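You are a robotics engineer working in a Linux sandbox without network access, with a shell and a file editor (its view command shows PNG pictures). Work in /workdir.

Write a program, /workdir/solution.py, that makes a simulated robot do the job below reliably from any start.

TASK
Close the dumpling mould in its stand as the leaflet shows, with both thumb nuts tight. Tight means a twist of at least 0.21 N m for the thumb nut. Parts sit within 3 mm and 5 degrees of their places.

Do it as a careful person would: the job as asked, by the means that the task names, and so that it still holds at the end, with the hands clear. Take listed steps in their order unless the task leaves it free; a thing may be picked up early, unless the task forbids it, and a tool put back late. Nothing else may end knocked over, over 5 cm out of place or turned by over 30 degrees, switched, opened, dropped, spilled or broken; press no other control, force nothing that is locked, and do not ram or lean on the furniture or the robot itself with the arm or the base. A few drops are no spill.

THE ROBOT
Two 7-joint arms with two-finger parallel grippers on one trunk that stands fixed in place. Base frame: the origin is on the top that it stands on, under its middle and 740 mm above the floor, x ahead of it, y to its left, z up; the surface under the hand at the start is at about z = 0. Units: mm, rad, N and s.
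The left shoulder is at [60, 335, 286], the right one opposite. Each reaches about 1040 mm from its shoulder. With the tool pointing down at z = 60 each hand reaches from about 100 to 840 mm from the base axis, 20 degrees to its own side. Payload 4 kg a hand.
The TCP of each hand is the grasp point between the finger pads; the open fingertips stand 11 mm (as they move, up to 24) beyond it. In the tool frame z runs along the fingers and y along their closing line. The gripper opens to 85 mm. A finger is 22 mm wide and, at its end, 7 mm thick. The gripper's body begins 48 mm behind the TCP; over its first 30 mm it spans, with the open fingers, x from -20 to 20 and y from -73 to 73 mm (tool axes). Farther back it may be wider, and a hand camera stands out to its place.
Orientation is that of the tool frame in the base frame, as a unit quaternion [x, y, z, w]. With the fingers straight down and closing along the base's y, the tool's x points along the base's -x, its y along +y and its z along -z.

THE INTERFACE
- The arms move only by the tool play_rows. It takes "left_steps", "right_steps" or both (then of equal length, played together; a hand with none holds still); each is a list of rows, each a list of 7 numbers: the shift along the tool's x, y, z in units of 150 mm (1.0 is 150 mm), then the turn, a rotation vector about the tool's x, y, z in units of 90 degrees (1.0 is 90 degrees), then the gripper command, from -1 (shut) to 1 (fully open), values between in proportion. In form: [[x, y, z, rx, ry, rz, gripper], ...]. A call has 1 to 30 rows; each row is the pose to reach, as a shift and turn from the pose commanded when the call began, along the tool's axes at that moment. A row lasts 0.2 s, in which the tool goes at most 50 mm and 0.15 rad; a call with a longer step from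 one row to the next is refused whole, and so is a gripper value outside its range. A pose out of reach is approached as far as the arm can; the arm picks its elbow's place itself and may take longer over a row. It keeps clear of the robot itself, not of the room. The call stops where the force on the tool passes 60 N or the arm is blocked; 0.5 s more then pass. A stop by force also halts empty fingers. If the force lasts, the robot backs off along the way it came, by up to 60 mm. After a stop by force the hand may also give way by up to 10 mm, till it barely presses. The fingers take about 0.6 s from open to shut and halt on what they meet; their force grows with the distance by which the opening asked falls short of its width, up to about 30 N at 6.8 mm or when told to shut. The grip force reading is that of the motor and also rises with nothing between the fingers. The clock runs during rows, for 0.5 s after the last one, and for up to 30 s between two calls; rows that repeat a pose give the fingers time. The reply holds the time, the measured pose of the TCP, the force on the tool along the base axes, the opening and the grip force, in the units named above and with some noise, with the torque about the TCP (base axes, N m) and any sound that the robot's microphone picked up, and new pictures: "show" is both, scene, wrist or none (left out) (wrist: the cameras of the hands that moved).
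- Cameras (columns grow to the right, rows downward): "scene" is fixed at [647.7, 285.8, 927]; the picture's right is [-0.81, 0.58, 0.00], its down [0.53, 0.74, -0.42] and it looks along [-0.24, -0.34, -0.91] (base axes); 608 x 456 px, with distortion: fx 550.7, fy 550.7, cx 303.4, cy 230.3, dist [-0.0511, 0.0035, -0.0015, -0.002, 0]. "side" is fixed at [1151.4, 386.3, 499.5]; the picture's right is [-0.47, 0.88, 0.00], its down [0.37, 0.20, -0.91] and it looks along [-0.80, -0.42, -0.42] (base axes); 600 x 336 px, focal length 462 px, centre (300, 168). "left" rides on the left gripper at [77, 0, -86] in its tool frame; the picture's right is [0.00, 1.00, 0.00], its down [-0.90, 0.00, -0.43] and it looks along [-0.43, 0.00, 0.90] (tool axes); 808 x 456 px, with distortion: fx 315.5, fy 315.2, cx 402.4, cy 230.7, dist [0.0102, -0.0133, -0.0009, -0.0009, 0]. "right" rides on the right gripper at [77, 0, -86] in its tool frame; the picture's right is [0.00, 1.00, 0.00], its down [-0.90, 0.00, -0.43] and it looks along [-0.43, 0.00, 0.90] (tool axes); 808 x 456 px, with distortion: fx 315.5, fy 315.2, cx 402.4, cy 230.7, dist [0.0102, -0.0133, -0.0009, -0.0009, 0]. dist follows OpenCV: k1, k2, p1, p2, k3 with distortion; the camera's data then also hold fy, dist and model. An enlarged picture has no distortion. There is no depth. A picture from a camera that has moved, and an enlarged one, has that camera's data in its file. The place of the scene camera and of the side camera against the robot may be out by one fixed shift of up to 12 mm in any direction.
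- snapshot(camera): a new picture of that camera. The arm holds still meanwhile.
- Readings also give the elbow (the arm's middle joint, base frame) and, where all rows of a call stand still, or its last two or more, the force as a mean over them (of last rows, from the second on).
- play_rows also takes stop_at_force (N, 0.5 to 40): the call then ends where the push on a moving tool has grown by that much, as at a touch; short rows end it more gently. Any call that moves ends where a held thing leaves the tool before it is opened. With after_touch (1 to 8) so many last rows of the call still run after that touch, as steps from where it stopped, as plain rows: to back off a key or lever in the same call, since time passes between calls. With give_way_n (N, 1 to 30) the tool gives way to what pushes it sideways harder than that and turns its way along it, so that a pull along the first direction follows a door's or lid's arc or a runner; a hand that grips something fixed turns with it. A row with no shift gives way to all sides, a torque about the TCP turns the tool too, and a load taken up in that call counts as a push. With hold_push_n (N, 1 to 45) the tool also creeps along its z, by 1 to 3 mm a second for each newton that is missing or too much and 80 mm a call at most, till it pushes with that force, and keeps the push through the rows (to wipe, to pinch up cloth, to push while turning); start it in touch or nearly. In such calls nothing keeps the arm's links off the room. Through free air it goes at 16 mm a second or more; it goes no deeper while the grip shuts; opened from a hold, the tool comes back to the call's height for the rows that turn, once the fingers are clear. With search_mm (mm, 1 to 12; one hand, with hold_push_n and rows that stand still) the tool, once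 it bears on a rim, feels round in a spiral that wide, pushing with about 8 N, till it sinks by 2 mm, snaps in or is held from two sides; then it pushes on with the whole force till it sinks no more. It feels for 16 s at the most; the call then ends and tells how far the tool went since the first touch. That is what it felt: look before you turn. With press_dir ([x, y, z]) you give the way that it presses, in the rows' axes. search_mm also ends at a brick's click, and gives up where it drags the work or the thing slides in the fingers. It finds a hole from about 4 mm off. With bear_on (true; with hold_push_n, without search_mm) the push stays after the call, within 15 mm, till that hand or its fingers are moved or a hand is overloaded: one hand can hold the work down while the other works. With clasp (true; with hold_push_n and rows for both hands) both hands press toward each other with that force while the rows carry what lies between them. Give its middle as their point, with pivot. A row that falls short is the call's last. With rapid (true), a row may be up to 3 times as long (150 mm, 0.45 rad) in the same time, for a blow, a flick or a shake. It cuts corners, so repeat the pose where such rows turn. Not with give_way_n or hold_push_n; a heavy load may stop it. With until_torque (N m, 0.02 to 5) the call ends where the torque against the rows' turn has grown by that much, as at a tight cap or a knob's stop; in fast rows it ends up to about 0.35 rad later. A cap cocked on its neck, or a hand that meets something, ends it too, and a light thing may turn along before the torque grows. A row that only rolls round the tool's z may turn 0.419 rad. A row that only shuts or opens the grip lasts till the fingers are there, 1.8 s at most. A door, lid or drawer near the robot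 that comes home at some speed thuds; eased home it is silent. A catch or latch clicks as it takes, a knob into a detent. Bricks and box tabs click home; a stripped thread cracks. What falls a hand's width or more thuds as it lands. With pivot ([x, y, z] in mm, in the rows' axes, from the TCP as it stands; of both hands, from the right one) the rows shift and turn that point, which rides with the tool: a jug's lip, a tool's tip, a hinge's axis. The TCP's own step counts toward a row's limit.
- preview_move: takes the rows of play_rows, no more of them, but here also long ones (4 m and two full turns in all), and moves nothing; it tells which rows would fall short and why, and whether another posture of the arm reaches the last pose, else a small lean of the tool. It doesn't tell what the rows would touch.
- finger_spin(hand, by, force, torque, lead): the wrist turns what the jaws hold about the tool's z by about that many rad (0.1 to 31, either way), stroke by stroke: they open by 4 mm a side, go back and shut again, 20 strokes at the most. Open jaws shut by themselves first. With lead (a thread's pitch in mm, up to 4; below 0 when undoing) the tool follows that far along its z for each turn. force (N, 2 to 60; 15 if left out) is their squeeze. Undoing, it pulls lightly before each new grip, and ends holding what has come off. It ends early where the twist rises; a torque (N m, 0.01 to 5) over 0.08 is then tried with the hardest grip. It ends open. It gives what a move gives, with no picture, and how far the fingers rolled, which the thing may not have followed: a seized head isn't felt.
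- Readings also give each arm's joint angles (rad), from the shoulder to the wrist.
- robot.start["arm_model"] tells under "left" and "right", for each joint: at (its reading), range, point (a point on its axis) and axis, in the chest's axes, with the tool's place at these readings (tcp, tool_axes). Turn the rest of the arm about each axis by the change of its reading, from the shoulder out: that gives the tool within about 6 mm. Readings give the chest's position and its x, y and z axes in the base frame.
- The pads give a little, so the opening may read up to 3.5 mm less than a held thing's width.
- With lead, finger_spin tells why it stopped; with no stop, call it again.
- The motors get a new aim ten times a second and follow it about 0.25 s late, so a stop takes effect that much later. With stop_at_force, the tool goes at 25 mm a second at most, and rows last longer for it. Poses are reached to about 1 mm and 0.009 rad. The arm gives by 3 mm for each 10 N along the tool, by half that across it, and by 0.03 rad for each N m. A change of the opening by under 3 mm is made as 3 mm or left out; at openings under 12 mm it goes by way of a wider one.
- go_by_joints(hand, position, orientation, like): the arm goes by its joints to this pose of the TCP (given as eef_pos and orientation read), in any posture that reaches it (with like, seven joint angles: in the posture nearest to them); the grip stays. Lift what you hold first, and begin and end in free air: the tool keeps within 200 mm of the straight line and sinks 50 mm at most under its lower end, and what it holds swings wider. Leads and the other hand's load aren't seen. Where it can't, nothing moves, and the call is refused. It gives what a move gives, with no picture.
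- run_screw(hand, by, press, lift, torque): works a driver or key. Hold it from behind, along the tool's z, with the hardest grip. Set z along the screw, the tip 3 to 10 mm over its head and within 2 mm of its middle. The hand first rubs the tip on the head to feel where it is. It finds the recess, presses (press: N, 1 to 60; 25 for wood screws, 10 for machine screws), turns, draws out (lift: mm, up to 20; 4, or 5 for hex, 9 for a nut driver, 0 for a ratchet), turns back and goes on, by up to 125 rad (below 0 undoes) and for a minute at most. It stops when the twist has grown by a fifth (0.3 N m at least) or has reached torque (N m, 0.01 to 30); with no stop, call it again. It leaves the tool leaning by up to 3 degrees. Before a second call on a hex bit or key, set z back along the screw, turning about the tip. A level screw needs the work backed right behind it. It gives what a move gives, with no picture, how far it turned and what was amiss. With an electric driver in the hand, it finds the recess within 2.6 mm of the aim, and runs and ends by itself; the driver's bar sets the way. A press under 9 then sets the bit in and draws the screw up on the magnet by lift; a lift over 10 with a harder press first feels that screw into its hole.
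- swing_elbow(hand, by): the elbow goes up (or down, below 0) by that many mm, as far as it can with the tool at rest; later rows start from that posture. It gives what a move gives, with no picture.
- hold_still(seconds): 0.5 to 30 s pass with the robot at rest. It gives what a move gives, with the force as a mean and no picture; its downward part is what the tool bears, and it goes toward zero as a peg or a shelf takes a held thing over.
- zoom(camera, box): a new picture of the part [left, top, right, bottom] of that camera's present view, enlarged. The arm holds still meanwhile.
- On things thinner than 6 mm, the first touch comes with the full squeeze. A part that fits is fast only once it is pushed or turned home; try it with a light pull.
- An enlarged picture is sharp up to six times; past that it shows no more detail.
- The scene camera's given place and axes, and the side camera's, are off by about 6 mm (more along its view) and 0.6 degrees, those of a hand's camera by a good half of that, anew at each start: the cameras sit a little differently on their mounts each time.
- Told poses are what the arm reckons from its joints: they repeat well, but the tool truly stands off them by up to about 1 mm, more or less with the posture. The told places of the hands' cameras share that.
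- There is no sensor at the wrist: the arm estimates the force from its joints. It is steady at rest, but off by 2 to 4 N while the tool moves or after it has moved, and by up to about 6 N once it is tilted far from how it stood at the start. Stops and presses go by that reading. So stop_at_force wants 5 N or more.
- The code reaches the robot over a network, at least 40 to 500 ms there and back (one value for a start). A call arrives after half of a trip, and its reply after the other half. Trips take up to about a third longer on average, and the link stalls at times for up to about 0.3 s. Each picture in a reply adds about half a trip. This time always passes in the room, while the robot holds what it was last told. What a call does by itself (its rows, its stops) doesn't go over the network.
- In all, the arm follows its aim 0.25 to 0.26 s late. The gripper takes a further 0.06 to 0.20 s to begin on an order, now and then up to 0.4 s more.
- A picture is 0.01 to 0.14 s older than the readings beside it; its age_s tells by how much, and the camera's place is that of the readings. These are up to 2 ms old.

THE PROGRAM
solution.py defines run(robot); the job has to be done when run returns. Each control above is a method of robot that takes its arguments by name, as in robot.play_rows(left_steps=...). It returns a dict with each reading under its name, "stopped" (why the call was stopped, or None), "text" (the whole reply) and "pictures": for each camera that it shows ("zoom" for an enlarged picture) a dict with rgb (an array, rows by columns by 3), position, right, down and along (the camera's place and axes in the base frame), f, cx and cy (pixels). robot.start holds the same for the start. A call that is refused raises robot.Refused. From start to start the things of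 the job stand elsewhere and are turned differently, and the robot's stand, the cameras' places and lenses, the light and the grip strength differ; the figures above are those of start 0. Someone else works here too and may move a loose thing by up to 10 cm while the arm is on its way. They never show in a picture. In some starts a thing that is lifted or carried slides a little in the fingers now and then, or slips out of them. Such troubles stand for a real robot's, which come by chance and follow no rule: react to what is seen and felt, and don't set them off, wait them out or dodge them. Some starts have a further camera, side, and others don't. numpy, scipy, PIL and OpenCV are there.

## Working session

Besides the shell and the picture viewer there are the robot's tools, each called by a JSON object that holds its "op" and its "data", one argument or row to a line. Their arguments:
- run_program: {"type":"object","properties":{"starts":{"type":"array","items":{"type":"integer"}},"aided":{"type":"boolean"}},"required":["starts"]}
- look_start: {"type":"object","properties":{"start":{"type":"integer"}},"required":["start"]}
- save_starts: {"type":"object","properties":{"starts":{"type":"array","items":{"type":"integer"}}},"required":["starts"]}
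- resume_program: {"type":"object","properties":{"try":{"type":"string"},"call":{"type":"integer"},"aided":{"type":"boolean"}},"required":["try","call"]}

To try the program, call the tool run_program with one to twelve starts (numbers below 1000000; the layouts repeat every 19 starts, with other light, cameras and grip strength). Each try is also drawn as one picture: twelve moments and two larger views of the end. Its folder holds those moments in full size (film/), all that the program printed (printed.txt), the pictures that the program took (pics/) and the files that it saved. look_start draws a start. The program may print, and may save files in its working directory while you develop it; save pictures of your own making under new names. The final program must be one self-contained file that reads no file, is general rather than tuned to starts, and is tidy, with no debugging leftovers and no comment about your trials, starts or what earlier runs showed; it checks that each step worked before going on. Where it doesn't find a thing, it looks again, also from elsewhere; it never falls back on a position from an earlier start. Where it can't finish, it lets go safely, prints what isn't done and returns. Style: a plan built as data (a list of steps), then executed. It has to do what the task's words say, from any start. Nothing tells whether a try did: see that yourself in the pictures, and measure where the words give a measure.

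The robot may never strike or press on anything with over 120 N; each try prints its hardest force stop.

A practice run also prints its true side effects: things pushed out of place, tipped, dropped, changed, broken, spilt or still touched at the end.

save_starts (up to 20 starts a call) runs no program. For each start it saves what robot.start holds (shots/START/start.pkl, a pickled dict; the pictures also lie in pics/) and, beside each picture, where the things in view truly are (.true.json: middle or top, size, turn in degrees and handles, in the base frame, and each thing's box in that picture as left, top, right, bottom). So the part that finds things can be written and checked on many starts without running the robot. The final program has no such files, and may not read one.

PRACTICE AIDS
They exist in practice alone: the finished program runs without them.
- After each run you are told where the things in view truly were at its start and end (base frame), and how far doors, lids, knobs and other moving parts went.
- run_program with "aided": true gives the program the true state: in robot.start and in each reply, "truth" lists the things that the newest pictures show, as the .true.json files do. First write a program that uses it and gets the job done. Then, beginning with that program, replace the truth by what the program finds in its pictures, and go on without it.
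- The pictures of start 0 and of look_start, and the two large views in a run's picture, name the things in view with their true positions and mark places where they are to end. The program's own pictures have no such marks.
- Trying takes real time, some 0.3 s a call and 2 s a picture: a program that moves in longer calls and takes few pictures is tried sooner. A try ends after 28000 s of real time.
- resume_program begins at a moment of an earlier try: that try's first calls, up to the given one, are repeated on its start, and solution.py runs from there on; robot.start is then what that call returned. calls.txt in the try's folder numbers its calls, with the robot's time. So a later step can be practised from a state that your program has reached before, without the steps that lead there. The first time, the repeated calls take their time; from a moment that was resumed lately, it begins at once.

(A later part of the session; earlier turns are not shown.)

```bash
cd /workdir/dev; cat src/5_*.py
```

```text
# ---------------------------------------------------------------- the work cell

# seat: (x, z, yaw) in the stand's frame; path: the (x, z) stations that lead there.
Part = namedtuple("Part", "name shape seat path")
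# tool: its pose in the part's frame; rest: how the part can be set down; seats: whether it can go in its seat.
Grasp = namedtuple("Grasp", "tool width margin cost rest seats")

WORK_AREA, WORK_RADIUS = (520, 40), 520
VANTAGES = [None, (380, 140), (380, -140), (620, 0)]  # the scene camera, then places for a hand to look from
PITCH, STROKE, TIGHT = 1.25, 110 * DEG, 0.21
NUT_GRIP = 30
SAG = 0.8  # share of a twist that is left in the soft pads when the reading is taken
MOST_LEAN = 62 * DEG
DETOUR = 6  # what it costs, among the drawbacks of a grasp, to set the part down and take it again
ON_TABLE = np.array([6, 6, 0.3, 0.002, 0.002, 0.2])
UNCALIBRATED = ON_TABLE + (0, 0, 4, 0.006, 0.006, 0)
UNMOVED = np.array([0.7, 0.7, 0.3, 0.002, 0.002, 0.004])
NUDGES = [(0, 0), (0, 0), (0.7, 0), (0, 0.8), (0, -0.8), (-0.7, 0), (1.2, 0.6), (1.2, -0.6),
          (0, 1.5), (0, -1.5), (-1.2, 0.6), (-1.2, -0.6)]


def seat_of(part):
    x, z, yaw = part.seat
    return pose(x, 0, z, yaw)


def turns_of(shape, hold):
    """The turns about its own axis with which a held part may go into its seat."""
    if shape is NUT:
        return [pose(yaw=side + STROKE / 2 - heading(inv(hold))) for side in (0, math.pi)]
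    return [np.eye(4), HALF_TURN] if shape is PLATE else [np.eye(4)]


def resting(shape, pinch, tool):
    """The most upright way (quarter turns, pose) in which a part held so can be set down, or None."""
    for quarters in (0,) if shape is PLATE else (0, 1, -1, 2):
        rest = pinch.frame @ turn(y=quarters * 90 * DEG) @ inv(pinch.frame)
        rest[:3, 3] = 0
        points = apply(rest, shape.points)
        rest[:3, 3] = -points[:, 0].mean(), -points[:, 1].mean(), -points[:, 2].min()
        if tilt_of(rest @ tool @ DOWN) < MOST_LEAN and cloud(rest @ tool, pinch.width)[:, 2].min() > 1:
            return abs(quarters), rest
    return None


@lru_cache(maxsize=None)
def grasps(shape):
    """The ways to hold a part, the best first; leaning ones serve to reach far or to stand it up."""
    found = []
    for pinch, lean, side, short in itertools.product(shape.pinches, range(-168, 181, 12), (0, 4, -4, 7, -7), (0, 3)):
        tool = (pinch.frame @ DOWN @ turn(y=lean * DEG)
                @ pose(side, 0, pinch.reach - short - finger_tip(pinch.width)))
        way = resting(shape, pinch, tool)
        if way and (shape is not PLATE or room(tool, pinch.width, [Body(np.eye(4), [SLAB])]) > 1.5):
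            seats = pinch.seats and lean == side == short == 0
            cost = pinch.cost + abs(lean) / 20 + abs(side) / 4 + short / 3 + DETOUR * (way[0] + (not seats))
            found += [Grasp(tool, pinch.width, margin, cost + (margin < 18), way[1], seats) for margin in (18, 9)]
    return sorted(found, key=lambda grasp: grasp.cost)


class Cell:
    """The two arms, and what is known about the things on the table."""

    def __init__(self, robot, parts):
        self.robot, self.parts = robot, parts
        self.arms = [Arm(robot, hand) for hand in ("left", "right")]
        self.active = None
        self.leaflet = self.stand = None
        self.vantages = itertools.cycle(VANTAGES)
        self.found, self.loose, self.seated, self.tight = [], [], [], []

    # ------------------------------------------------------------ what is where

    def contents(self, stand, but=None):
        return [body(part.shape, stand @ seat_of(part)) for part in self.seated if part is not but]

    def fixtures(self, but=None):
        """The leaflet, the stand and what is in it."""
        bodies = [body(LEAFLET, self.leaflet)]
        return bodies if self.stand is None else [*bodies, body(STAND, self.stand), *self.contents(self.stand, but)]

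    def obstacles(self, but=None):
        return self.fixtures() + [body(shape, frame) for shape, frame in self.loose if frame is not but]

    def alike(self, shape, but=None):
        """What shows or mirrors a part's colour without being the part that is sought."""
        marks = [Solid((x - 13, x + 13), (y - 8, y + 8), (FLOOR - 1, FLOOR))
                 for colour, (x, y) in MARKS.items() if colour == shape.colour]
        frames = [self.stand @ seat_of(part) @ pose(z=z) for part in self.seated if part.shape is shape for z in (0, 7)]
        frames += [frame for frame in self.places(shape) if frame is not but]
        return (grown([Body(self.stand, marks + POSTS), *(body(shape, frame) for frame in frames)], 1.5)
                + grown([body(LEAFLET, self.leaflet)], 10))

    def places(self, shape):
        return [frame for kind, frame in self.loose if kind is shape]

    def missing(self, shape):
        """How many things of this shape are neither seated nor held."""
        held = [arm.load for arm in self.arms if arm.load]
        return (sum(part.shape is shape for part in self.parts)
                - sum(thing.shape is shape for thing in self.seated + held))

    def forget(self, place):
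        self.loose = [(shape, frame) for shape, frame in self.loose if frame is not place]

    def spot(self, shape, view):
        """Rough places of upright parts, from a picture taken far off."""
        places = search(shape, [view], WORK_AREA, WORK_RADIUS, 3 if shape is NUT else 5, self.fixtures(),
                        self.missing(shape))
        return [frame for score, frame in places if score > (0.15 if shape.is_half else 0.4)]

    def detect(self, shape, view, around):
        """Exact places of upright parts on the table, from a hand's picture."""
        known, count, found = self.fixtures(), self.missing(shape), []
        for score, guess in search(shape, [view], around, 220, 2.5, known, count + 1) if count else ():
            if score > 0.3:
                guesses = [guess, *(guess @ twin for twin in shape.twins)]
                result = best_of(fit(shape, view, guess, ON_TABLE, known, reach=5) for guess in guesses)
                if result.quality > 0.6 and result.count > 30:
                    found.append(result.frame)
        return found[:count]

    def refresh(self, view, around):
        """Bring the loose parts that this picture shows up to date; returns them."""
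        seen = []
        for shape in (PINK, BLUE, PLATE, NUT):
            for frame in self.detect(shape, view, around):
                places = self.places(shape)
                stale = [old for old in places if not any(old is new for _, new in seen)]
                old = min(stale, key=lambda old: apart(old, frame), default=None)
                if old is not None and (len(places) >= self.missing(shape) or apart(old, frame) < 28):
                    self.forget(old)
                self.loose.append((shape, frame))
                seen.append(self.loose[-1])
        return seen

    # ------------------------------------------------------------ getting about

    def reach(self, arm, goals, but=None):
        """Take the arm to the first of these poses to which there is a clear way; False if there is none."""
        if self.active not in (None, arm):
            self.park(self.active)
        arm.lift_elbow()
        bodies, opening = self.obstacles(but) + arm.neighbours, arm.gap if arm.load else arm.opening
        all_known = all(len(self.places(part.shape)) >= self.missing(part.shape) for part in self.parts)
        for goal in goals:
            if room(goal, opening, bodies, arm.load) < 2 or arm.strain(goal, bodies) is None:
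                continue
            for route in itertools.islice(clear_routes(arm, goal, bodies), 3):
                route = lowered(arm, route, bodies) if arm.load and all_known else route
                if arm.can_follow(route):
                    self.active = arm
                    if arm.follow(route) > 1.0:
                        arm.glide(goal)
                    return True
        return False

    def travel(self, arm, goals, but=None):
        if not self.reach(arm, goals, but):
            arm.hemmed = True
            raise Trouble(f"the {arm.hand} arm has no clear way to its goal")

    def park(self, arm):
        """Swing an arm out to its own side."""
        if norm(arm.tool[:2, 3] - arm.berth[:2]) > 20:
            (x0, y0, _), (x1, y1, _) = np.array([arm.tool[:3, 3], arm.berth]) - arm.chain.shoulder
            yaw = heading(arm.aim) + math.atan2(y1, x1) - math.atan2(y0, x0)
            if not self.reach(arm, [pose(*arm.berth, yaw + k * 45 * DEG) @ DOWN for k in (0, 1, -1, 2, -2)]):
                arm.unwind()
        if self.active is arm:
            self.active = None

    def viewpoints(self, arm, place, yaws, aside=0.0):
        """Tool poses from which the camera looks down on a place, or from aside of it."""
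        out = place[:3, 3] - arm.chain.shoulder
        axis = np.array([out[1], -out[0], 0]) / norm(out[:2])
        for lean, yaw in itertools.product(np.array([0, 12, 24, 36]) * DEG, yaws):
            yield (pose(*place[:2, 3]) @ turn(*(lean * axis)) @ pose(z=CRUISE / math.cos(lean), yaw=yaw)
                   @ DOWN @ pose(x=aside))

    def nearest_arm(self, *places):
        """The arm that reaches all the places best; the one at work if that will do."""
        def awkwardness(arm):
            spans = [norm(place[:2, 3] - arm.chain.shoulder[:2]) for place in places]
            return (sum(max(0, span - 680) + 5 * max(0, 275 - span) + 0.01 * span for span in spans)
                    + 10 * (arm is not self.active))
        return min(self.arms, key=awkwardness)

    def overview(self, vantage):
        """A picture of the table, from the scene camera or from a hand held high over a place."""
        if vantage is None:
            for arm in sorted(self.arms, key=lambda arm: arm is not self.active):
                self.park(arm)
            return View(self.robot.snapshot(camera="scene")["pictures"]["scene"])
        arm = self.nearest_arm(pose(*vantage))
        self.travel(arm, [pose(*vantage, 350, yaw) @ DOWN for yaw in nearest_first(arm, CLOCK)])
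        return arm.look()

    # ------------------------------------------------------------ the leaflet and the stand

    def find_leaflet(self):
        """Find the leaflet before the arms go anywhere, since it stands in their way."""
        for height in (0, 420):
            for arm in self.arms if height else ():
                arm.glide(raised(arm.aim, height))
            views = [View(self.robot.snapshot(camera="scene")["pictures"]["scene"])]
            views += [arm.look() for arm in self.arms]
            score, frame = search(LEAFLET, views, (480, 0), WORK_RADIUS, 12)[0]
            if score > 0.2:
                frame = search(LEAFLET, views, frame[:2, 3], 40, 4)[0][1]
                score, closer = search(LEAFLET, views[1:], frame[:2, 3], 8, 4)[0]
                return closer if score > 0.35 else frame
        raise Trouble("the leaflet can't be found")

    def look_over(self, _):
        """Find the leaflet, the stand and the rough places of the parts; each time from elsewhere."""
        if self.leaflet is None:
            self.leaflet = self.find_leaflet()
        self.stand, self.loose = None, []
        view = self.overview(next(self.vantages))
        score, stand = search(STAND, [view], WORK_AREA, WORK_RADIUS, 5, self.fixtures())[0]
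        if score < 0.55:
            raise Trouble("the stand can't be found")
        self.stand = stand
        self.loose = [(shape, frame) for shape in (PINK, BLUE, PLATE, NUT) for frame in self.spot(shape, view)]
        self.calibrate(self.nearest_arm(stand, *self.places(PINK)))
        self.found.append(STAND)

    def sight_stand(self, view, known=()):
        """Bring the stand's pose up to date from a hand's picture."""
        def attempt(guess, doubt, reach):
            return fit(STAND, view, guess, doubt, known + grown(self.contents(guess), 2), reach)

        known = [body(LEAFLET, self.leaflet), *grown(known, 2)]
        doubt = UNCALIBRATED if view.mount is None else ON_TABLE
        result = attempt(self.stand, UNMOVED, 2)
        if view.mount is None or result.quality < 0.7:
            guess = search(STAND, [view], self.stand[:2, 3], 160, 2.5, known)[0][1]
            guesses = [self.stand, guess, guess @ HALF_TURN]
            results = [result, *(attempt(guess, doubt, 6) for guess in guesses)]
            results = [result for result in results if result.count > 30 and marks_agree(view, result.frame) > -0.5]
            if not results or best_of(results).quality < 0.55:
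                raise Trouble("the stand is not where it was")
            result = max(results, key=lambda result: result.quality + 0.1 * math.cos(
                yaw_of(result.frame) - yaw_of(self.stand)))
        self.stand = pose(*result.frame[:2, 3], 0, yaw_of(result.frame))
        return result

    def calibrate(self, arm):
        """Learn how the arm's camera sits, from three views of the stand."""
        arm.opening, sightings = 85, []
        yaw, way = heading(arm.aim), arm.freer_way()
        for _ in range(3):
            self.travel(arm, self.viewpoints(arm, self.stand, [yaw, yaw + 0.5, yaw - 0.5]))
            view = arm.look()
            sightings.append((view, self.sight_stand(view)))
            yaw = heading(arm.aim) + way * 80 * DEG
        mount, stand, misfit = calibrate(sightings)
        if misfit > 0.6 or not self.seated and sum(marks_agree(view, stand) for view, _ in sightings) < 1:
            raise Trouble("the views of the stand don't agree")
        arm.mount, self.stand = mount, stand

    # ------------------------------------------------------------ finding a loose part

    def guesses(self, shape):
        """Places to look for a part: where it was last known, then wherever an overview shows its colour."""
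        if self.active and len(self.places(shape)) < self.missing(shape):
            yield pose(*self.active.tool[:2, 3])
        yield from sorted(self.places(shape), key=lambda frame: apart(frame, self.stand))
        for vantage in VANTAGES:
            view = self.overview(vantage)
            yield from self.spot(shape, view)
            share, point = blot(shape, [view], WORK_AREA, 400, [15], self.alike(shape))
            if share > 0.15:
                yield pose(*point[:2])

    def inspect(self, arm, shape, guess):
        """Look down on a place; the exact pose of a part that stands upright on the table there, or None."""
        others, side = [frame for frame in self.places(shape) if apart(frame, guess) > 25], None
        for _ in range(4):
            yaws = yaw_of(guess) + CLOCK[::6] if shape.is_half else heading(arm.aim) + CLOCK
            if not self.reach(arm, self.viewpoints(arm, guess, nearest_first(arm, yaws) if side is None else [side])):
                break
            view = arm.look()
            seen = [frame for kind, frame in self.refresh(view, guess[:2, 3])
< truncated lines 286-336 >
...---------------------------------- taking up and setting down

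    def pick_cost(self, arm, frame, grasp):
        """What speaks against taking the part this way; None if it can't be done."""
        tool, bodies = frame @ grasp.tool, self.obstacles(frame) + arm.neighbours
        if tilt_of(tool @ DOWN) > MOST_LEAN or room(tool, grasp.width, [TABLE, *bodies]) < 1:
            return None
        way = [pose(z=up) @ tool @ pose(z=-back) for back, up in ((0, 0), (19, 0), (38, 0), (38, 25), (38, 50))]
        gap = min(room(station, grasp.width + grasp.margin, bodies) for station in way)
        strain = arm.strain(tool, bodies) if gap > 2.5 else None
        return None if strain is None else grasp.cost + strain + max(0, 12 - gap) / 5 + 1.5 * (arm is not self.active)

    def seat_choice(self, arm, part, hold, width):
        """The best (cost, turn) for seating a part that is held like this; None if none."""
        choices, others, sweep = [], self.fixtures(but=part) + arm.neighbours, STROKE / 2 * (part.shape is NUT)
        for spin in turns_of(part.shape, hold):
            tool = self.stand @ seat_of(part) @ spin @ inv(hold)
            gap = min(room(station, width + 9, others) for station in [tool, *rolls(tool, 2 * sweep)])
            strain = arm.strain(tool @ pose(yaw=sweep), others, sweep) if gap > 0.5 else None
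            if strain is not None:
                choices.append((2 * strain + max(0, 9 - gap) / 5, spin))
        return min(choices, key=lambda choice: choice[0], default=None)

    def grasp_choices(self, part, frame):
        """Ways (arm, grasp, direct) to take a part, the best first; unless direct, it is to be set down again."""
        queue = []
        for grasp in grasps(part.shape):
            while queue and queue[0][0] <= grasp.cost:
                yield queue.pop(0)[1:]
            for arm in self.arms:
                cost = self.pick_cost(arm, frame, grasp)
                if cost is not None:
                    seat = grasp.seats and self.seat_choice(arm, part, inv(grasp.tool), grasp.width)
                    queue.append((cost + (seat[0] if seat else DETOUR * grasp.seats), arm, grasp, bool(seat)))
                    queue.sort(key=lambda choice: choice[0])
        yield from (choice[1:] for choice in queue)

    def approach(self, part, frame):
        """Bring open fingers close to a part; returns the choice for which that worked."""
        tried = []
        for arm, grasp, direct in self.grasp_choices(part, frame):
            if any(arm is other and norm(grasp.tool[:3, :3] - tool[:3, :3]) < 0.1 for other, tool in tried):
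                continue
            if arm.mount is None:
                self.calibrate(arm)
            arm.opening = grasp.width + grasp.margin
            if self.reach(arm, [frame @ grasp.tool @ pose(z=-38)], but=frame):
                return arm, grasp, direct
            tried.append((arm, grasp.tool))
        raise Trouble(f"there is no way to take hold of the {part.name}")

    def check_unmoved(self, arm, shape, frame):
        """Make sure from close by that a part is still there; returns its pose."""
        view, known = arm.look(), self.obstacles(frame)
        if abs(frame[2, 2]) > math.cos(1 * DEG):
            result = fit(shape, view, frame, ON_TABLE, known)
            if result.quality > 0.5 and apart(result.frame, frame) < 4:
                return result.frame
        middle = apply(frame, shape.solids[0].middle)
        if overlap(shape, frame, [Silhouette(view, shape, middle, known, self.alike(shape, frame))]) < 0.65:
            raise Trouble(f"the {shape.name} has moved")
        return frame

    def pick(self, arm, shape, frame, grasp):
        """Take a part up, making sure on the way that it is still there."""
        frame[:] = self.check_unmoved(arm, shape, frame)
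        arm.glide(frame @ grasp.tool @ pose(z=-38))
        if not arm.feel(frame @ grasp.tool, step=5):
            raise Trouble(f"the fingers met something beside the {shape.name}")
        self.check_unmoved(arm, shape, frame)
        arm.grip(0)
        if abs(arm.gap - grasp.width) > 3.5:
            raise Trouble(f"the fingers missed the {shape.name}")
        self.forget(frame)
        arm.load = Load(shape, inv(arm.tool) @ frame, grasp.width, grasp.rest)
        arm.follow(blend(arm.aim, pose(z=8) @ arm.aim @ pose(z=-19), 12))

    def sight_load(self, arm, view):
        """Bring up to date how the part lies in the fingers."""
        shape, hold = arm.load[:2]
        axes = np.abs(hold[:3, :3].T)
        doubt = np.r_[axes @ (4, 2, 4), axes @ (0.01, 0.1, 0.03)]
        slips = itertools.product((0, -12, 12), (0, 5, 10, -5), (0, -6, 6))
        results = []
        for pitch, z, x in sorted(slips, key=lambda slip: norm(np.divide(slip, (2, 1, 1)))):
            guess = arm.tool @ pose(x, 0, z + 12) @ turn(y=pitch * DEG) @ pose(z=-12) @ hold
            results.append(fit(shape, view, guess, doubt, self.fixtures()))
            if results[-1].quality > 0.75:
                break
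        result = best_of(results)
        if result.quality < 0.58:
            raise Trouble(f"it is unclear how the {shape.name} lies in the fingers")
        arm.load = arm.load._replace(hold=inv(arm.tool) @ result.frame)
        return body(shape, result.frame)

    def let_go(self, arm):
        arm.load = None
        arm.grip(min(85, arm.gap + 10))
        arm.follow(blend(arm.aim, arm.aim @ pose(z=-40), 20))

    def free_places(self, arm):
        """Poses on the open table for the held part, where both arms can work on it."""
        shape, hold, width, rest = arm.load
        now, bodies = arm.aim @ hold, self.obstacles()
        yaw = heading(arm.aim) - heading(rest @ inv(hold))
        places = [pose(x, y, 0, yaw + k * 45 * DEG) @ rest
                  for x in range(240, 570, 30) for y in range(-240, 250, 30) for k in range(8)]

        def cost(place):
            spans = [norm(place[:2, 3] - other.chain.shoulder[:2]) for other in self.arms]
            return (apart(place, now) + 60 * abs(wrap(heading(place @ inv(hold)) - heading(arm.aim)))
                    + 150 * abs(place[0, 2]) + sum(3 * max(0, span - 640) + 3 * max(0, 320 - span) for span in spans))

        places.sort(key=cost)
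        for margin, place in itertools.product((45, 20), places):
            if (clearance(apply(place, shape.points), bodies) > margin
                    and room(place @ inv(hold), width + 10, bodies) > 10):
                yield place

    def put_down(self, arm):
        """Set the held part down on a free place of the table."""
        self.travel(arm, (pose(z=30) @ place @ inv(arm.load.hold) for place in self.free_places(arm)))
        place = pose(z=-30) @ arm.aim @ arm.load.hold
        arm.feel(pose(z=-33) @ arm.aim, step=4)
        self.loose.append((arm.load.shape, place))
        self.let_go(arm)

    # ------------------------------------------------------------ assembling

    def in_seat(self, part, frame):
        """Whether a part with this pose is in its seat; a nut may stand anywhere on its stud."""
        offset = inv(self.stand @ seat_of(part)) @ frame
        askew = abs(math.sin(yaw_of(offset))) if part.shape is PLATE else abs(yaw_of(offset)) * part.shape.is_half
        return (norm(offset[:2, 3]) < 2.5 and -4 < offset[2, 3] < (11 if part.shape is NUT else 4)
                and max(askew, tilt_of(offset)) < 4 * DEG)

    def fetch(self, part):
        """Get the part into a hand that can seat it; returns the arm, or None if it is in its seat already."""
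        for _ in range(6):
            frame = self.find(part.shape)
            if self.in_seat(part, frame):
                self.forget(frame)
                return None
            arm, grasp, direct = self.approach(part, frame)
            self.pick(arm, part.shape, frame, grasp)
            if direct:
                return arm
            self.put_down(arm)
        raise Trouble(f"the {part.name} can't be brought upright within reach")

    def stations(self, arm, part, spin, nudge=(0, 0)):
        """The tool's poses along a part's way into its seat."""
        return [self.stand @ pose(x + nudge[0], nudge[1], z, part.seat[2]) @ spin @ inv(arm.load.hold)
                for x, z in part.path]

    def sight_both(self, arm):
        view = arm.look()
        self.sight_stand(view, [self.sight_load(arm, view)])

    def bring(self, arm, part):
        """Hover with the part over its seat; returns the turn with which it will go in."""
        for _ in range(3):
            choice = self.seat_choice(arm, part, arm.load.hold, arm.load.width)
            if choice is None:
                raise Trouble(f"the {part.name} can't be seated as it is held")
            hover = pose(z=12) @ self.stations(arm, part, choice[1])[0]
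            if apart(hover, arm.aim) > 12 or abs(wrap(heading(hover) - heading(arm.aim))) > 0.3:
                self.travel(arm, [hover])
            else:
                arm.glide(hover)
            self.sight_both(arm)
            if apart(self.stations(arm, part, choice[1])[0], hover) < 4:
                return choice[1]
        raise Trouble(f"the {part.name} won't stay over its seat")

    def insert(self, arm, part):
        """Lead the part along its path, and try a little aside where it is blocked."""
        spin, reached, last = self.bring(arm, part), 0, len(part.path) - 1
        for nudge in NUDGES:
            if not arm.feel(self.stations(arm, part, spin, nudge)[reached], step=4):
                raise Trouble(f"something is in the way of the {part.name}")
            self.sight_both(arm)
            stations = self.stations(arm, part, spin, nudge)
            arm.glide(stations[reached])
            while reached < last and arm.feel(stations[reached + 1]):
                reached += 1
            if reached == last:
                self.sight_load(arm, arm.look())
                if (arm.tool @ arm.load.hold)[2, 3] < part.path[-1][1] + 3.2:
                    return
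                reached -= 1
        raise Trouble(f"the {part.name} won't go into its seat")

    def confirm(self, arm, part):
        """Look down on a part that counts as seated; returns how far above its seat it stands."""
        view = arm.look()
        self.sight_stand(view)
        seat, others = self.stand @ seat_of(part), self.fixtures(but=part)
        result = best_of(fit(part.shape, view, seat @ pose(z=z), (1.2, 1.2, 3, 0.015, 0.015, 0.03), others, reach=3)
                         for z in ((0, 4, 8) if part.shape is NUT else (0,)))
        if result.quality < 0.5 or not self.in_seat(part, result.frame):
            self.seated.remove(part)
            raise Trouble(f"the {part.name} does not sit right")
        return result.frame[2, 3] - seat[2, 3]

    def place(self, part):
        """Put a part into its seat; a nut is set on its stud and given a first turn."""
        arm = self.fetch(part)
        if arm:
            self.insert(arm, part)
            if part.shape is NUT:
                arm.roll(STROKE)
            self.let_go(arm)
        self.seated.append(part)
        if arm:
            arm.glide(raised(arm.aim))
            self.confirm(arm, part)

    # ------------------------------------------------------------ tightening

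    def reach_nut(self, part):
        """Put open fingers round a nut on its stud; returns the arm, its pose at the seat, and the height."""
        hold = inv(pose(z=NUT_GRIP) @ DOWN)
        choices = [(choice[0] + (arm is not self.active), arm, choice[1]) for arm in self.arms
                   for choice in [self.seat_choice(arm, part, hold, NUT_WIDTH)] if choice]
        if not choices:
            raise Trouble(f"the {part.name} is out of reach")
        _, arm, spin = min(choices, key=lambda choice: choice[0])
        if arm.mount is None:
            self.calibrate(arm)
        arm.opening = NUT_WIDTH + 9
        self.travel(arm, [raised(self.stand @ seat_of(part) @ spin @ inv(hold))])
        arm.lift_elbow()
        height = self.confirm(arm, part)
        seat = self.stand @ seat_of(part) @ spin @ inv(hold)
        arm.glide(pose(z=height + 18) @ seat, 15)
        if not arm.feel(pose(z=height) @ seat, step=5):
            raise Trouble(f"the fingers met something beside the {part.name}")
        return arm, seat, height

    def tighten(self, part):
        """Run a nut down stroke by stroke, then wring it with the pads slipping."""
        arm, seat, height = self.reach_nut(part)
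        idle, loaded, halts, twist = [], [], 0, 0.0
        for _ in range(60):
            arm.regrip(pose(z=max(0.0, height)) @ seat, NUT_WIDTH)
            idle.append(arm.torque)
            if loaded or halts > 2 or (halts and height < 0.6) or height < -1.2:
                for _ in range(8):
                    arm.roll(8 * DEG)
                    loaded.append(arm.torque)
                twist = (np.mean(loaded) - np.mean(idle)) / SAG
                if twist < 0.5 * TIGHT:
                    loaded, halts, height = [], 0, max(height, -0.6)
                elif len(loaded) >= (16 if twist > 1.5 * TIGHT else 24 if twist > 1.1 * TIGHT else 40):
                    break
            else:
                halts = halts + 1 if arm.roll(STROKE, until_torque=0.28) else 0
                height -= PITCH * wrap(heading(seat) - heading(arm.tool)) / (2 * math.pi)
        self.let_go(arm)
        arm.glide(raised(arm.aim))
        if self.confirm(arm, part) > 1.5 or not loaded:
            raise Trouble(f"the {part.name} has not come down on the plate")
        print(f"The {part.name} is {'tight' if twist >= TIGHT else 'down, but not shown tight,'} at {twist:.2f} N m.")
        self.tight.append(part)

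    # ------------------------------------------------------------ after trouble, and at the end

    def recover(self, _):
        """Lift the hands and empty them safely; if a part had to be put back, check what it may have upset."""
        for arm in self.arms:
            if arm.tool[2, 3] < CRUISE - 5:
                if not arm.load:
                    arm.grip(max(arm.opening, min(85, arm.gap + 10)))
                arm.play(blend(arm.aim, raised(arm.aim), 20))
            if arm.hemmed:
                arm.unwind()
            if arm.load:
                self.put_down(arm)
                if self.seated and self.seated[-1].shape is not NUT:
                    yaws = nearest_first(arm, yaw_of(self.stand) + CLOCK[::6])
                    self.travel(arm, self.viewpoints(arm, self.stand, yaws))
                    self.confirm(arm, self.seated[-1])

    def withdraw(self, _):
        """Take the hands clear; what is still held is let go where it rests."""
        for arm in sorted(self.arms, key=lambda arm: arm is not self.active):
            if arm.load:
                arm.feel(pose(z=-arm.tool[2, 3]) @ arm.aim, step=4)
                self.let_go(arm)
            if self.leaflet is not None:
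                self.park(arm)
```

```bash
cd /workdir/dev; cat src/6_*.py
```

```text
# ---------------------------------------------------------------- the plan

PINK_HALF = Part("pink half", PINK, (-13.3, FLOOR, 0),
                 [(-11, RIM + 6), (-11, RIM - 5), (-11, FLOOR + 2), (-13.7, FLOOR + 2), (-13.7, FLOOR - 1)])
BLUE_HALF = Part("blue half", BLUE, (13, FLOOR, math.pi),
                 [(14.3, SHOULDER + 6), (14.3, SHOULDER - 7), (14.3, RIM + 6), (13, RIM + 3),
                  (13, RIM - 5), (13, FLOOR - 1)])
FUNNEL_PLATE = Part("funnel plate", PLATE, (0, SHOULDER, 0),
                    [(0, STUD_TOP + 5), (0, STUD_TOP - 6), (0, SHOULDER - 1)])
NUTS = [Part(f"thumb nut by the {colour} half", NUT, (x, SHOULDER + PLATE_THICKNESS, 0),
             [(x, STUD_TOP + 5), (x, STUD_TOP - 4.2)])
        for colour, x in (("pink", -STUD_X), ("blue", STUD_X))]

PARTS = [PINK_HALF, BLUE_HALF, FUNNEL_PLATE, *NUTS]

# A step is done while its thing is in the cell's list named by record; it waits for its needs to be in place.
Step = namedtuple("Step", "task action thing record needs")

PLAN = [
    Step("find the stand", Cell.look_over, STAND, "found", []),
    Step("put the pink half in the stand", Cell.place, PINK_HALF, "seated", [STAND]),
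    Step("slide the blue half down beside it", Cell.place, BLUE_HALF, "seated", [PINK_HALF]),
    Step("lay the funnel plate on", Cell.place, FUNNEL_PLATE, "seated", [PINK_HALF, BLUE_HALF]),
    Step("start the first thumb nut", Cell.place, NUTS[0], "seated", [FUNNEL_PLATE]),
    Step("start the second thumb nut", Cell.place, NUTS[1], "seated", [FUNNEL_PLATE]),
    Step("tighten the first thumb nut", Cell.tighten, NUTS[0], "tight", [NUTS[0]]),
    Step("tighten the second thumb nut", Cell.tighten, NUTS[1], "tight", [NUTS[1]]),
]
ATTEMPTS = 8


def run(robot):
    cell = Cell(robot, PARTS)
    attempts = {step.task: 0 for step in PLAN}

    def attempt(task, action, thing=None):
        try:
            action(cell, thing)
        except (Trouble, robot.Refused) as trouble:
            print(f"Could not {task}: {trouble}.")
            return False
        return True

    def undone():
        return [step for step in PLAN if step.thing not in getattr(cell, step.record)]

    def is_ready(step):
        return attempts[step.task] < ATTEMPTS and all(need in cell.found + cell.seated for need in step.needs)

    while step := next(filter(is_ready, undone()), None):
        attempts[step.task] += 1
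        if not attempt(step.task, step.action, step.thing):
            recovered = any(attempt("recover", Cell.recover) for _ in range(3))
            if not recovered:
                break
    attempt("take the hands clear", Cell.withdraw)
    for step in undone():
        print(f"Not done: {step.task}.")
```

```bash
cd /workdir/dev; sed -n 278,342p src/5_cell.py; cat t_log.py; cat util.py
```

```text
        """Look down on a place; the exact pose of a part that stands upright on the table there, or None."""
        others, side = [frame for frame in self.places(shape) if apart(frame, guess) > 25], None
        for _ in range(4):
            yaws = yaw_of(guess) + CLOCK[::6] if shape.is_half else heading(arm.aim) + CLOCK
            if not self.reach(arm, self.viewpoints(arm, guess, nearest_first(arm, yaws) if side is None else [side])):
                break
            view = arm.look()
            seen = [frame for kind, frame in self.refresh(view, guess[:2, 3])
                    if kind is shape and all(apart(frame, other) > 20 for other in others)]
            if not seen:
                break
            frame = min(seen, key=lambda frame: apart(frame, guess))
            near, guess = apart(frame, guess) < 45, frame
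            if shape.is_half:
                if apply(inv(frame), view.eye)[0] > 0:
                    frame[:] = frame @ HALF_TURN
                square = near and abs(wrap(yaw_of(frame) - heading(arm.aim))) < 35 * DEG
                side = yaw_of(frame) + math.pi if square else None
            if near and (not shape.is_half or shows_mouth(view, shape, frame)):
                return frame
        self.forget(guess)
        return None

    def study(self, arm, shape, guess):
        """Go round a place; the pose of a part that lies there in whatever way, or None."""
        alike, known = self.alike(shape), self.obstacles()
        share, middle = blot(shape, [arm.look()], guess[:2, 3], 200, [20], alike)
        if share < 0.15:
            return None
        arm.opening, views = 70, []
        for yaw in heading(arm.aim) + arm.freer_way() * CLOCK[::3]:
            if self.reach(arm, itertools.chain(*(self.viewpoints(arm, pose(*middle), yaw + CLOCK[[0, 1, -1]], aside)
                                                 for aside in (70, 20)))):
                views.append(arm.look())
        if len(views) < 2:
            return None
        middle = blot(shape, views, middle, 60, np.arange(2, 110, 4.0), alike)[1]
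        score, frame = locate(shape, [Silhouette(view, shape, middle, known, alike) for view in views], [TABLE, *known])
        if score < 0.7:
            return None
        if tilt_of(frame) < 3 * DEG:
            frame = pose(*frame[:3, 3], yaw_of(frame))
        self.loose.append((shape, frame))
        return frame

    def find(self, shape):
        """The exact pose of a loose part of this shape."""
        for guess in self.guesses(shape):
            arm = self.nearest_arm(guess, self.stand)
            if arm.mount is None:
                self.calibrate(arm)
            arm.opening = max(arm.opening, 50)
            for look in (self.inspect, self.study):
                frame = look(arm, shape, guess)
                if frame is not None:
                    return frame
        raise Trouble(f"the {shape.name} can't be found")

    # ------------------------------------------------------------ taking up and setting down

    def pick_cost(self, arm, frame, grasp):
        """What speaks against taking the part this way; None if it can't be done."""
        tool, bodies = frame @ grasp.tool, self.obstacles(frame) + arm.neighbours
        if tilt_of(tool @ DOWN) > MOST_LEAN or room(tool, grasp.width, [TABLE, *bodies]) < 1:
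            return None
from t_fit import *
L=load(sys.argv[1]); a=int(sys.argv[2]); b=int(sys.argv[3])
for e in L:
    if a<=e['n']<=b:
        st=e['state']; hs=[h for h in('left','right') if h+'_steps' in e['kw'] or e['kw'].get('hand')==h]
        for h in hs:
            rows=e['kw'].get(h+'_steps')
            print(e['n'],st['t'],e['call'],h,len(rows) if rows else '',np.array(rows[-1])*[150,150,150,90,90,90,1] if rows else e['kw'],{k:v for k,v in e['kw'].items() if 'steps' not in k and rows},show(toolpose(st,h)@DOWN),'F',st[h+'_force'],'Tz',st[h+'_ft_torque'][2],'gap',st[h+'_finger_gap'],np.array(st[h+'_joint angles']),e['stopped'] or '')
        if not hs: print(e['n'],e['call'],e['kw'])
import pickle, cv2, numpy as np, glob
def load(run):
    f=glob.glob(f'/workdir/runs/{run}*/log.pkl')[0]
    L=pickle.load(open(f,'rb'))
    for d in L:
        for c,p in (d.get('pictures') or {}).items():
            if isinstance(p.get('rgb'),bytes): p['rgb']=cv2.imdecode(np.frombuffer(p['rgb'],np.uint8),1)
    return L
def pics(L): return {d['tag']:(list(d['pictures'].values())[0],d['state']) for d in L if d.get('tag') and d.get('pictures')}
def mont(ims,out,cols=2,scale=1,labels=None):
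    ims=[np.ascontiguousarray(i[:,:,::-1]) for i in ims]
    if labels:
        for i,l in zip(ims,labels): cv2.putText(i,str(l),(5,22),0,0.7,(0,0,255),2)
    h=max(i.shape[0] for i in ims); w=max(i.shape[1] for i in ims)
    ims=[cv2.copyMakeBorder(i,0,h-i.shape[0],0,w-i.shape[1],0) for i in ims]
    while len(ims)%cols: ims.append(np.zeros_like(ims[0]))
    m=np.vstack([np.hstack(ims[k:k+cols]) for k in range(0,len(ims),cols)])
    if scale!=1: m=cv2.resize(m,None,fx=scale,fy=scale,interpolation=cv2.INTER_AREA if scale<1 else cv2.INTER_CUBIC)
    cv2.imwrite('/workdir/pics/'+out+'.png',m)
```

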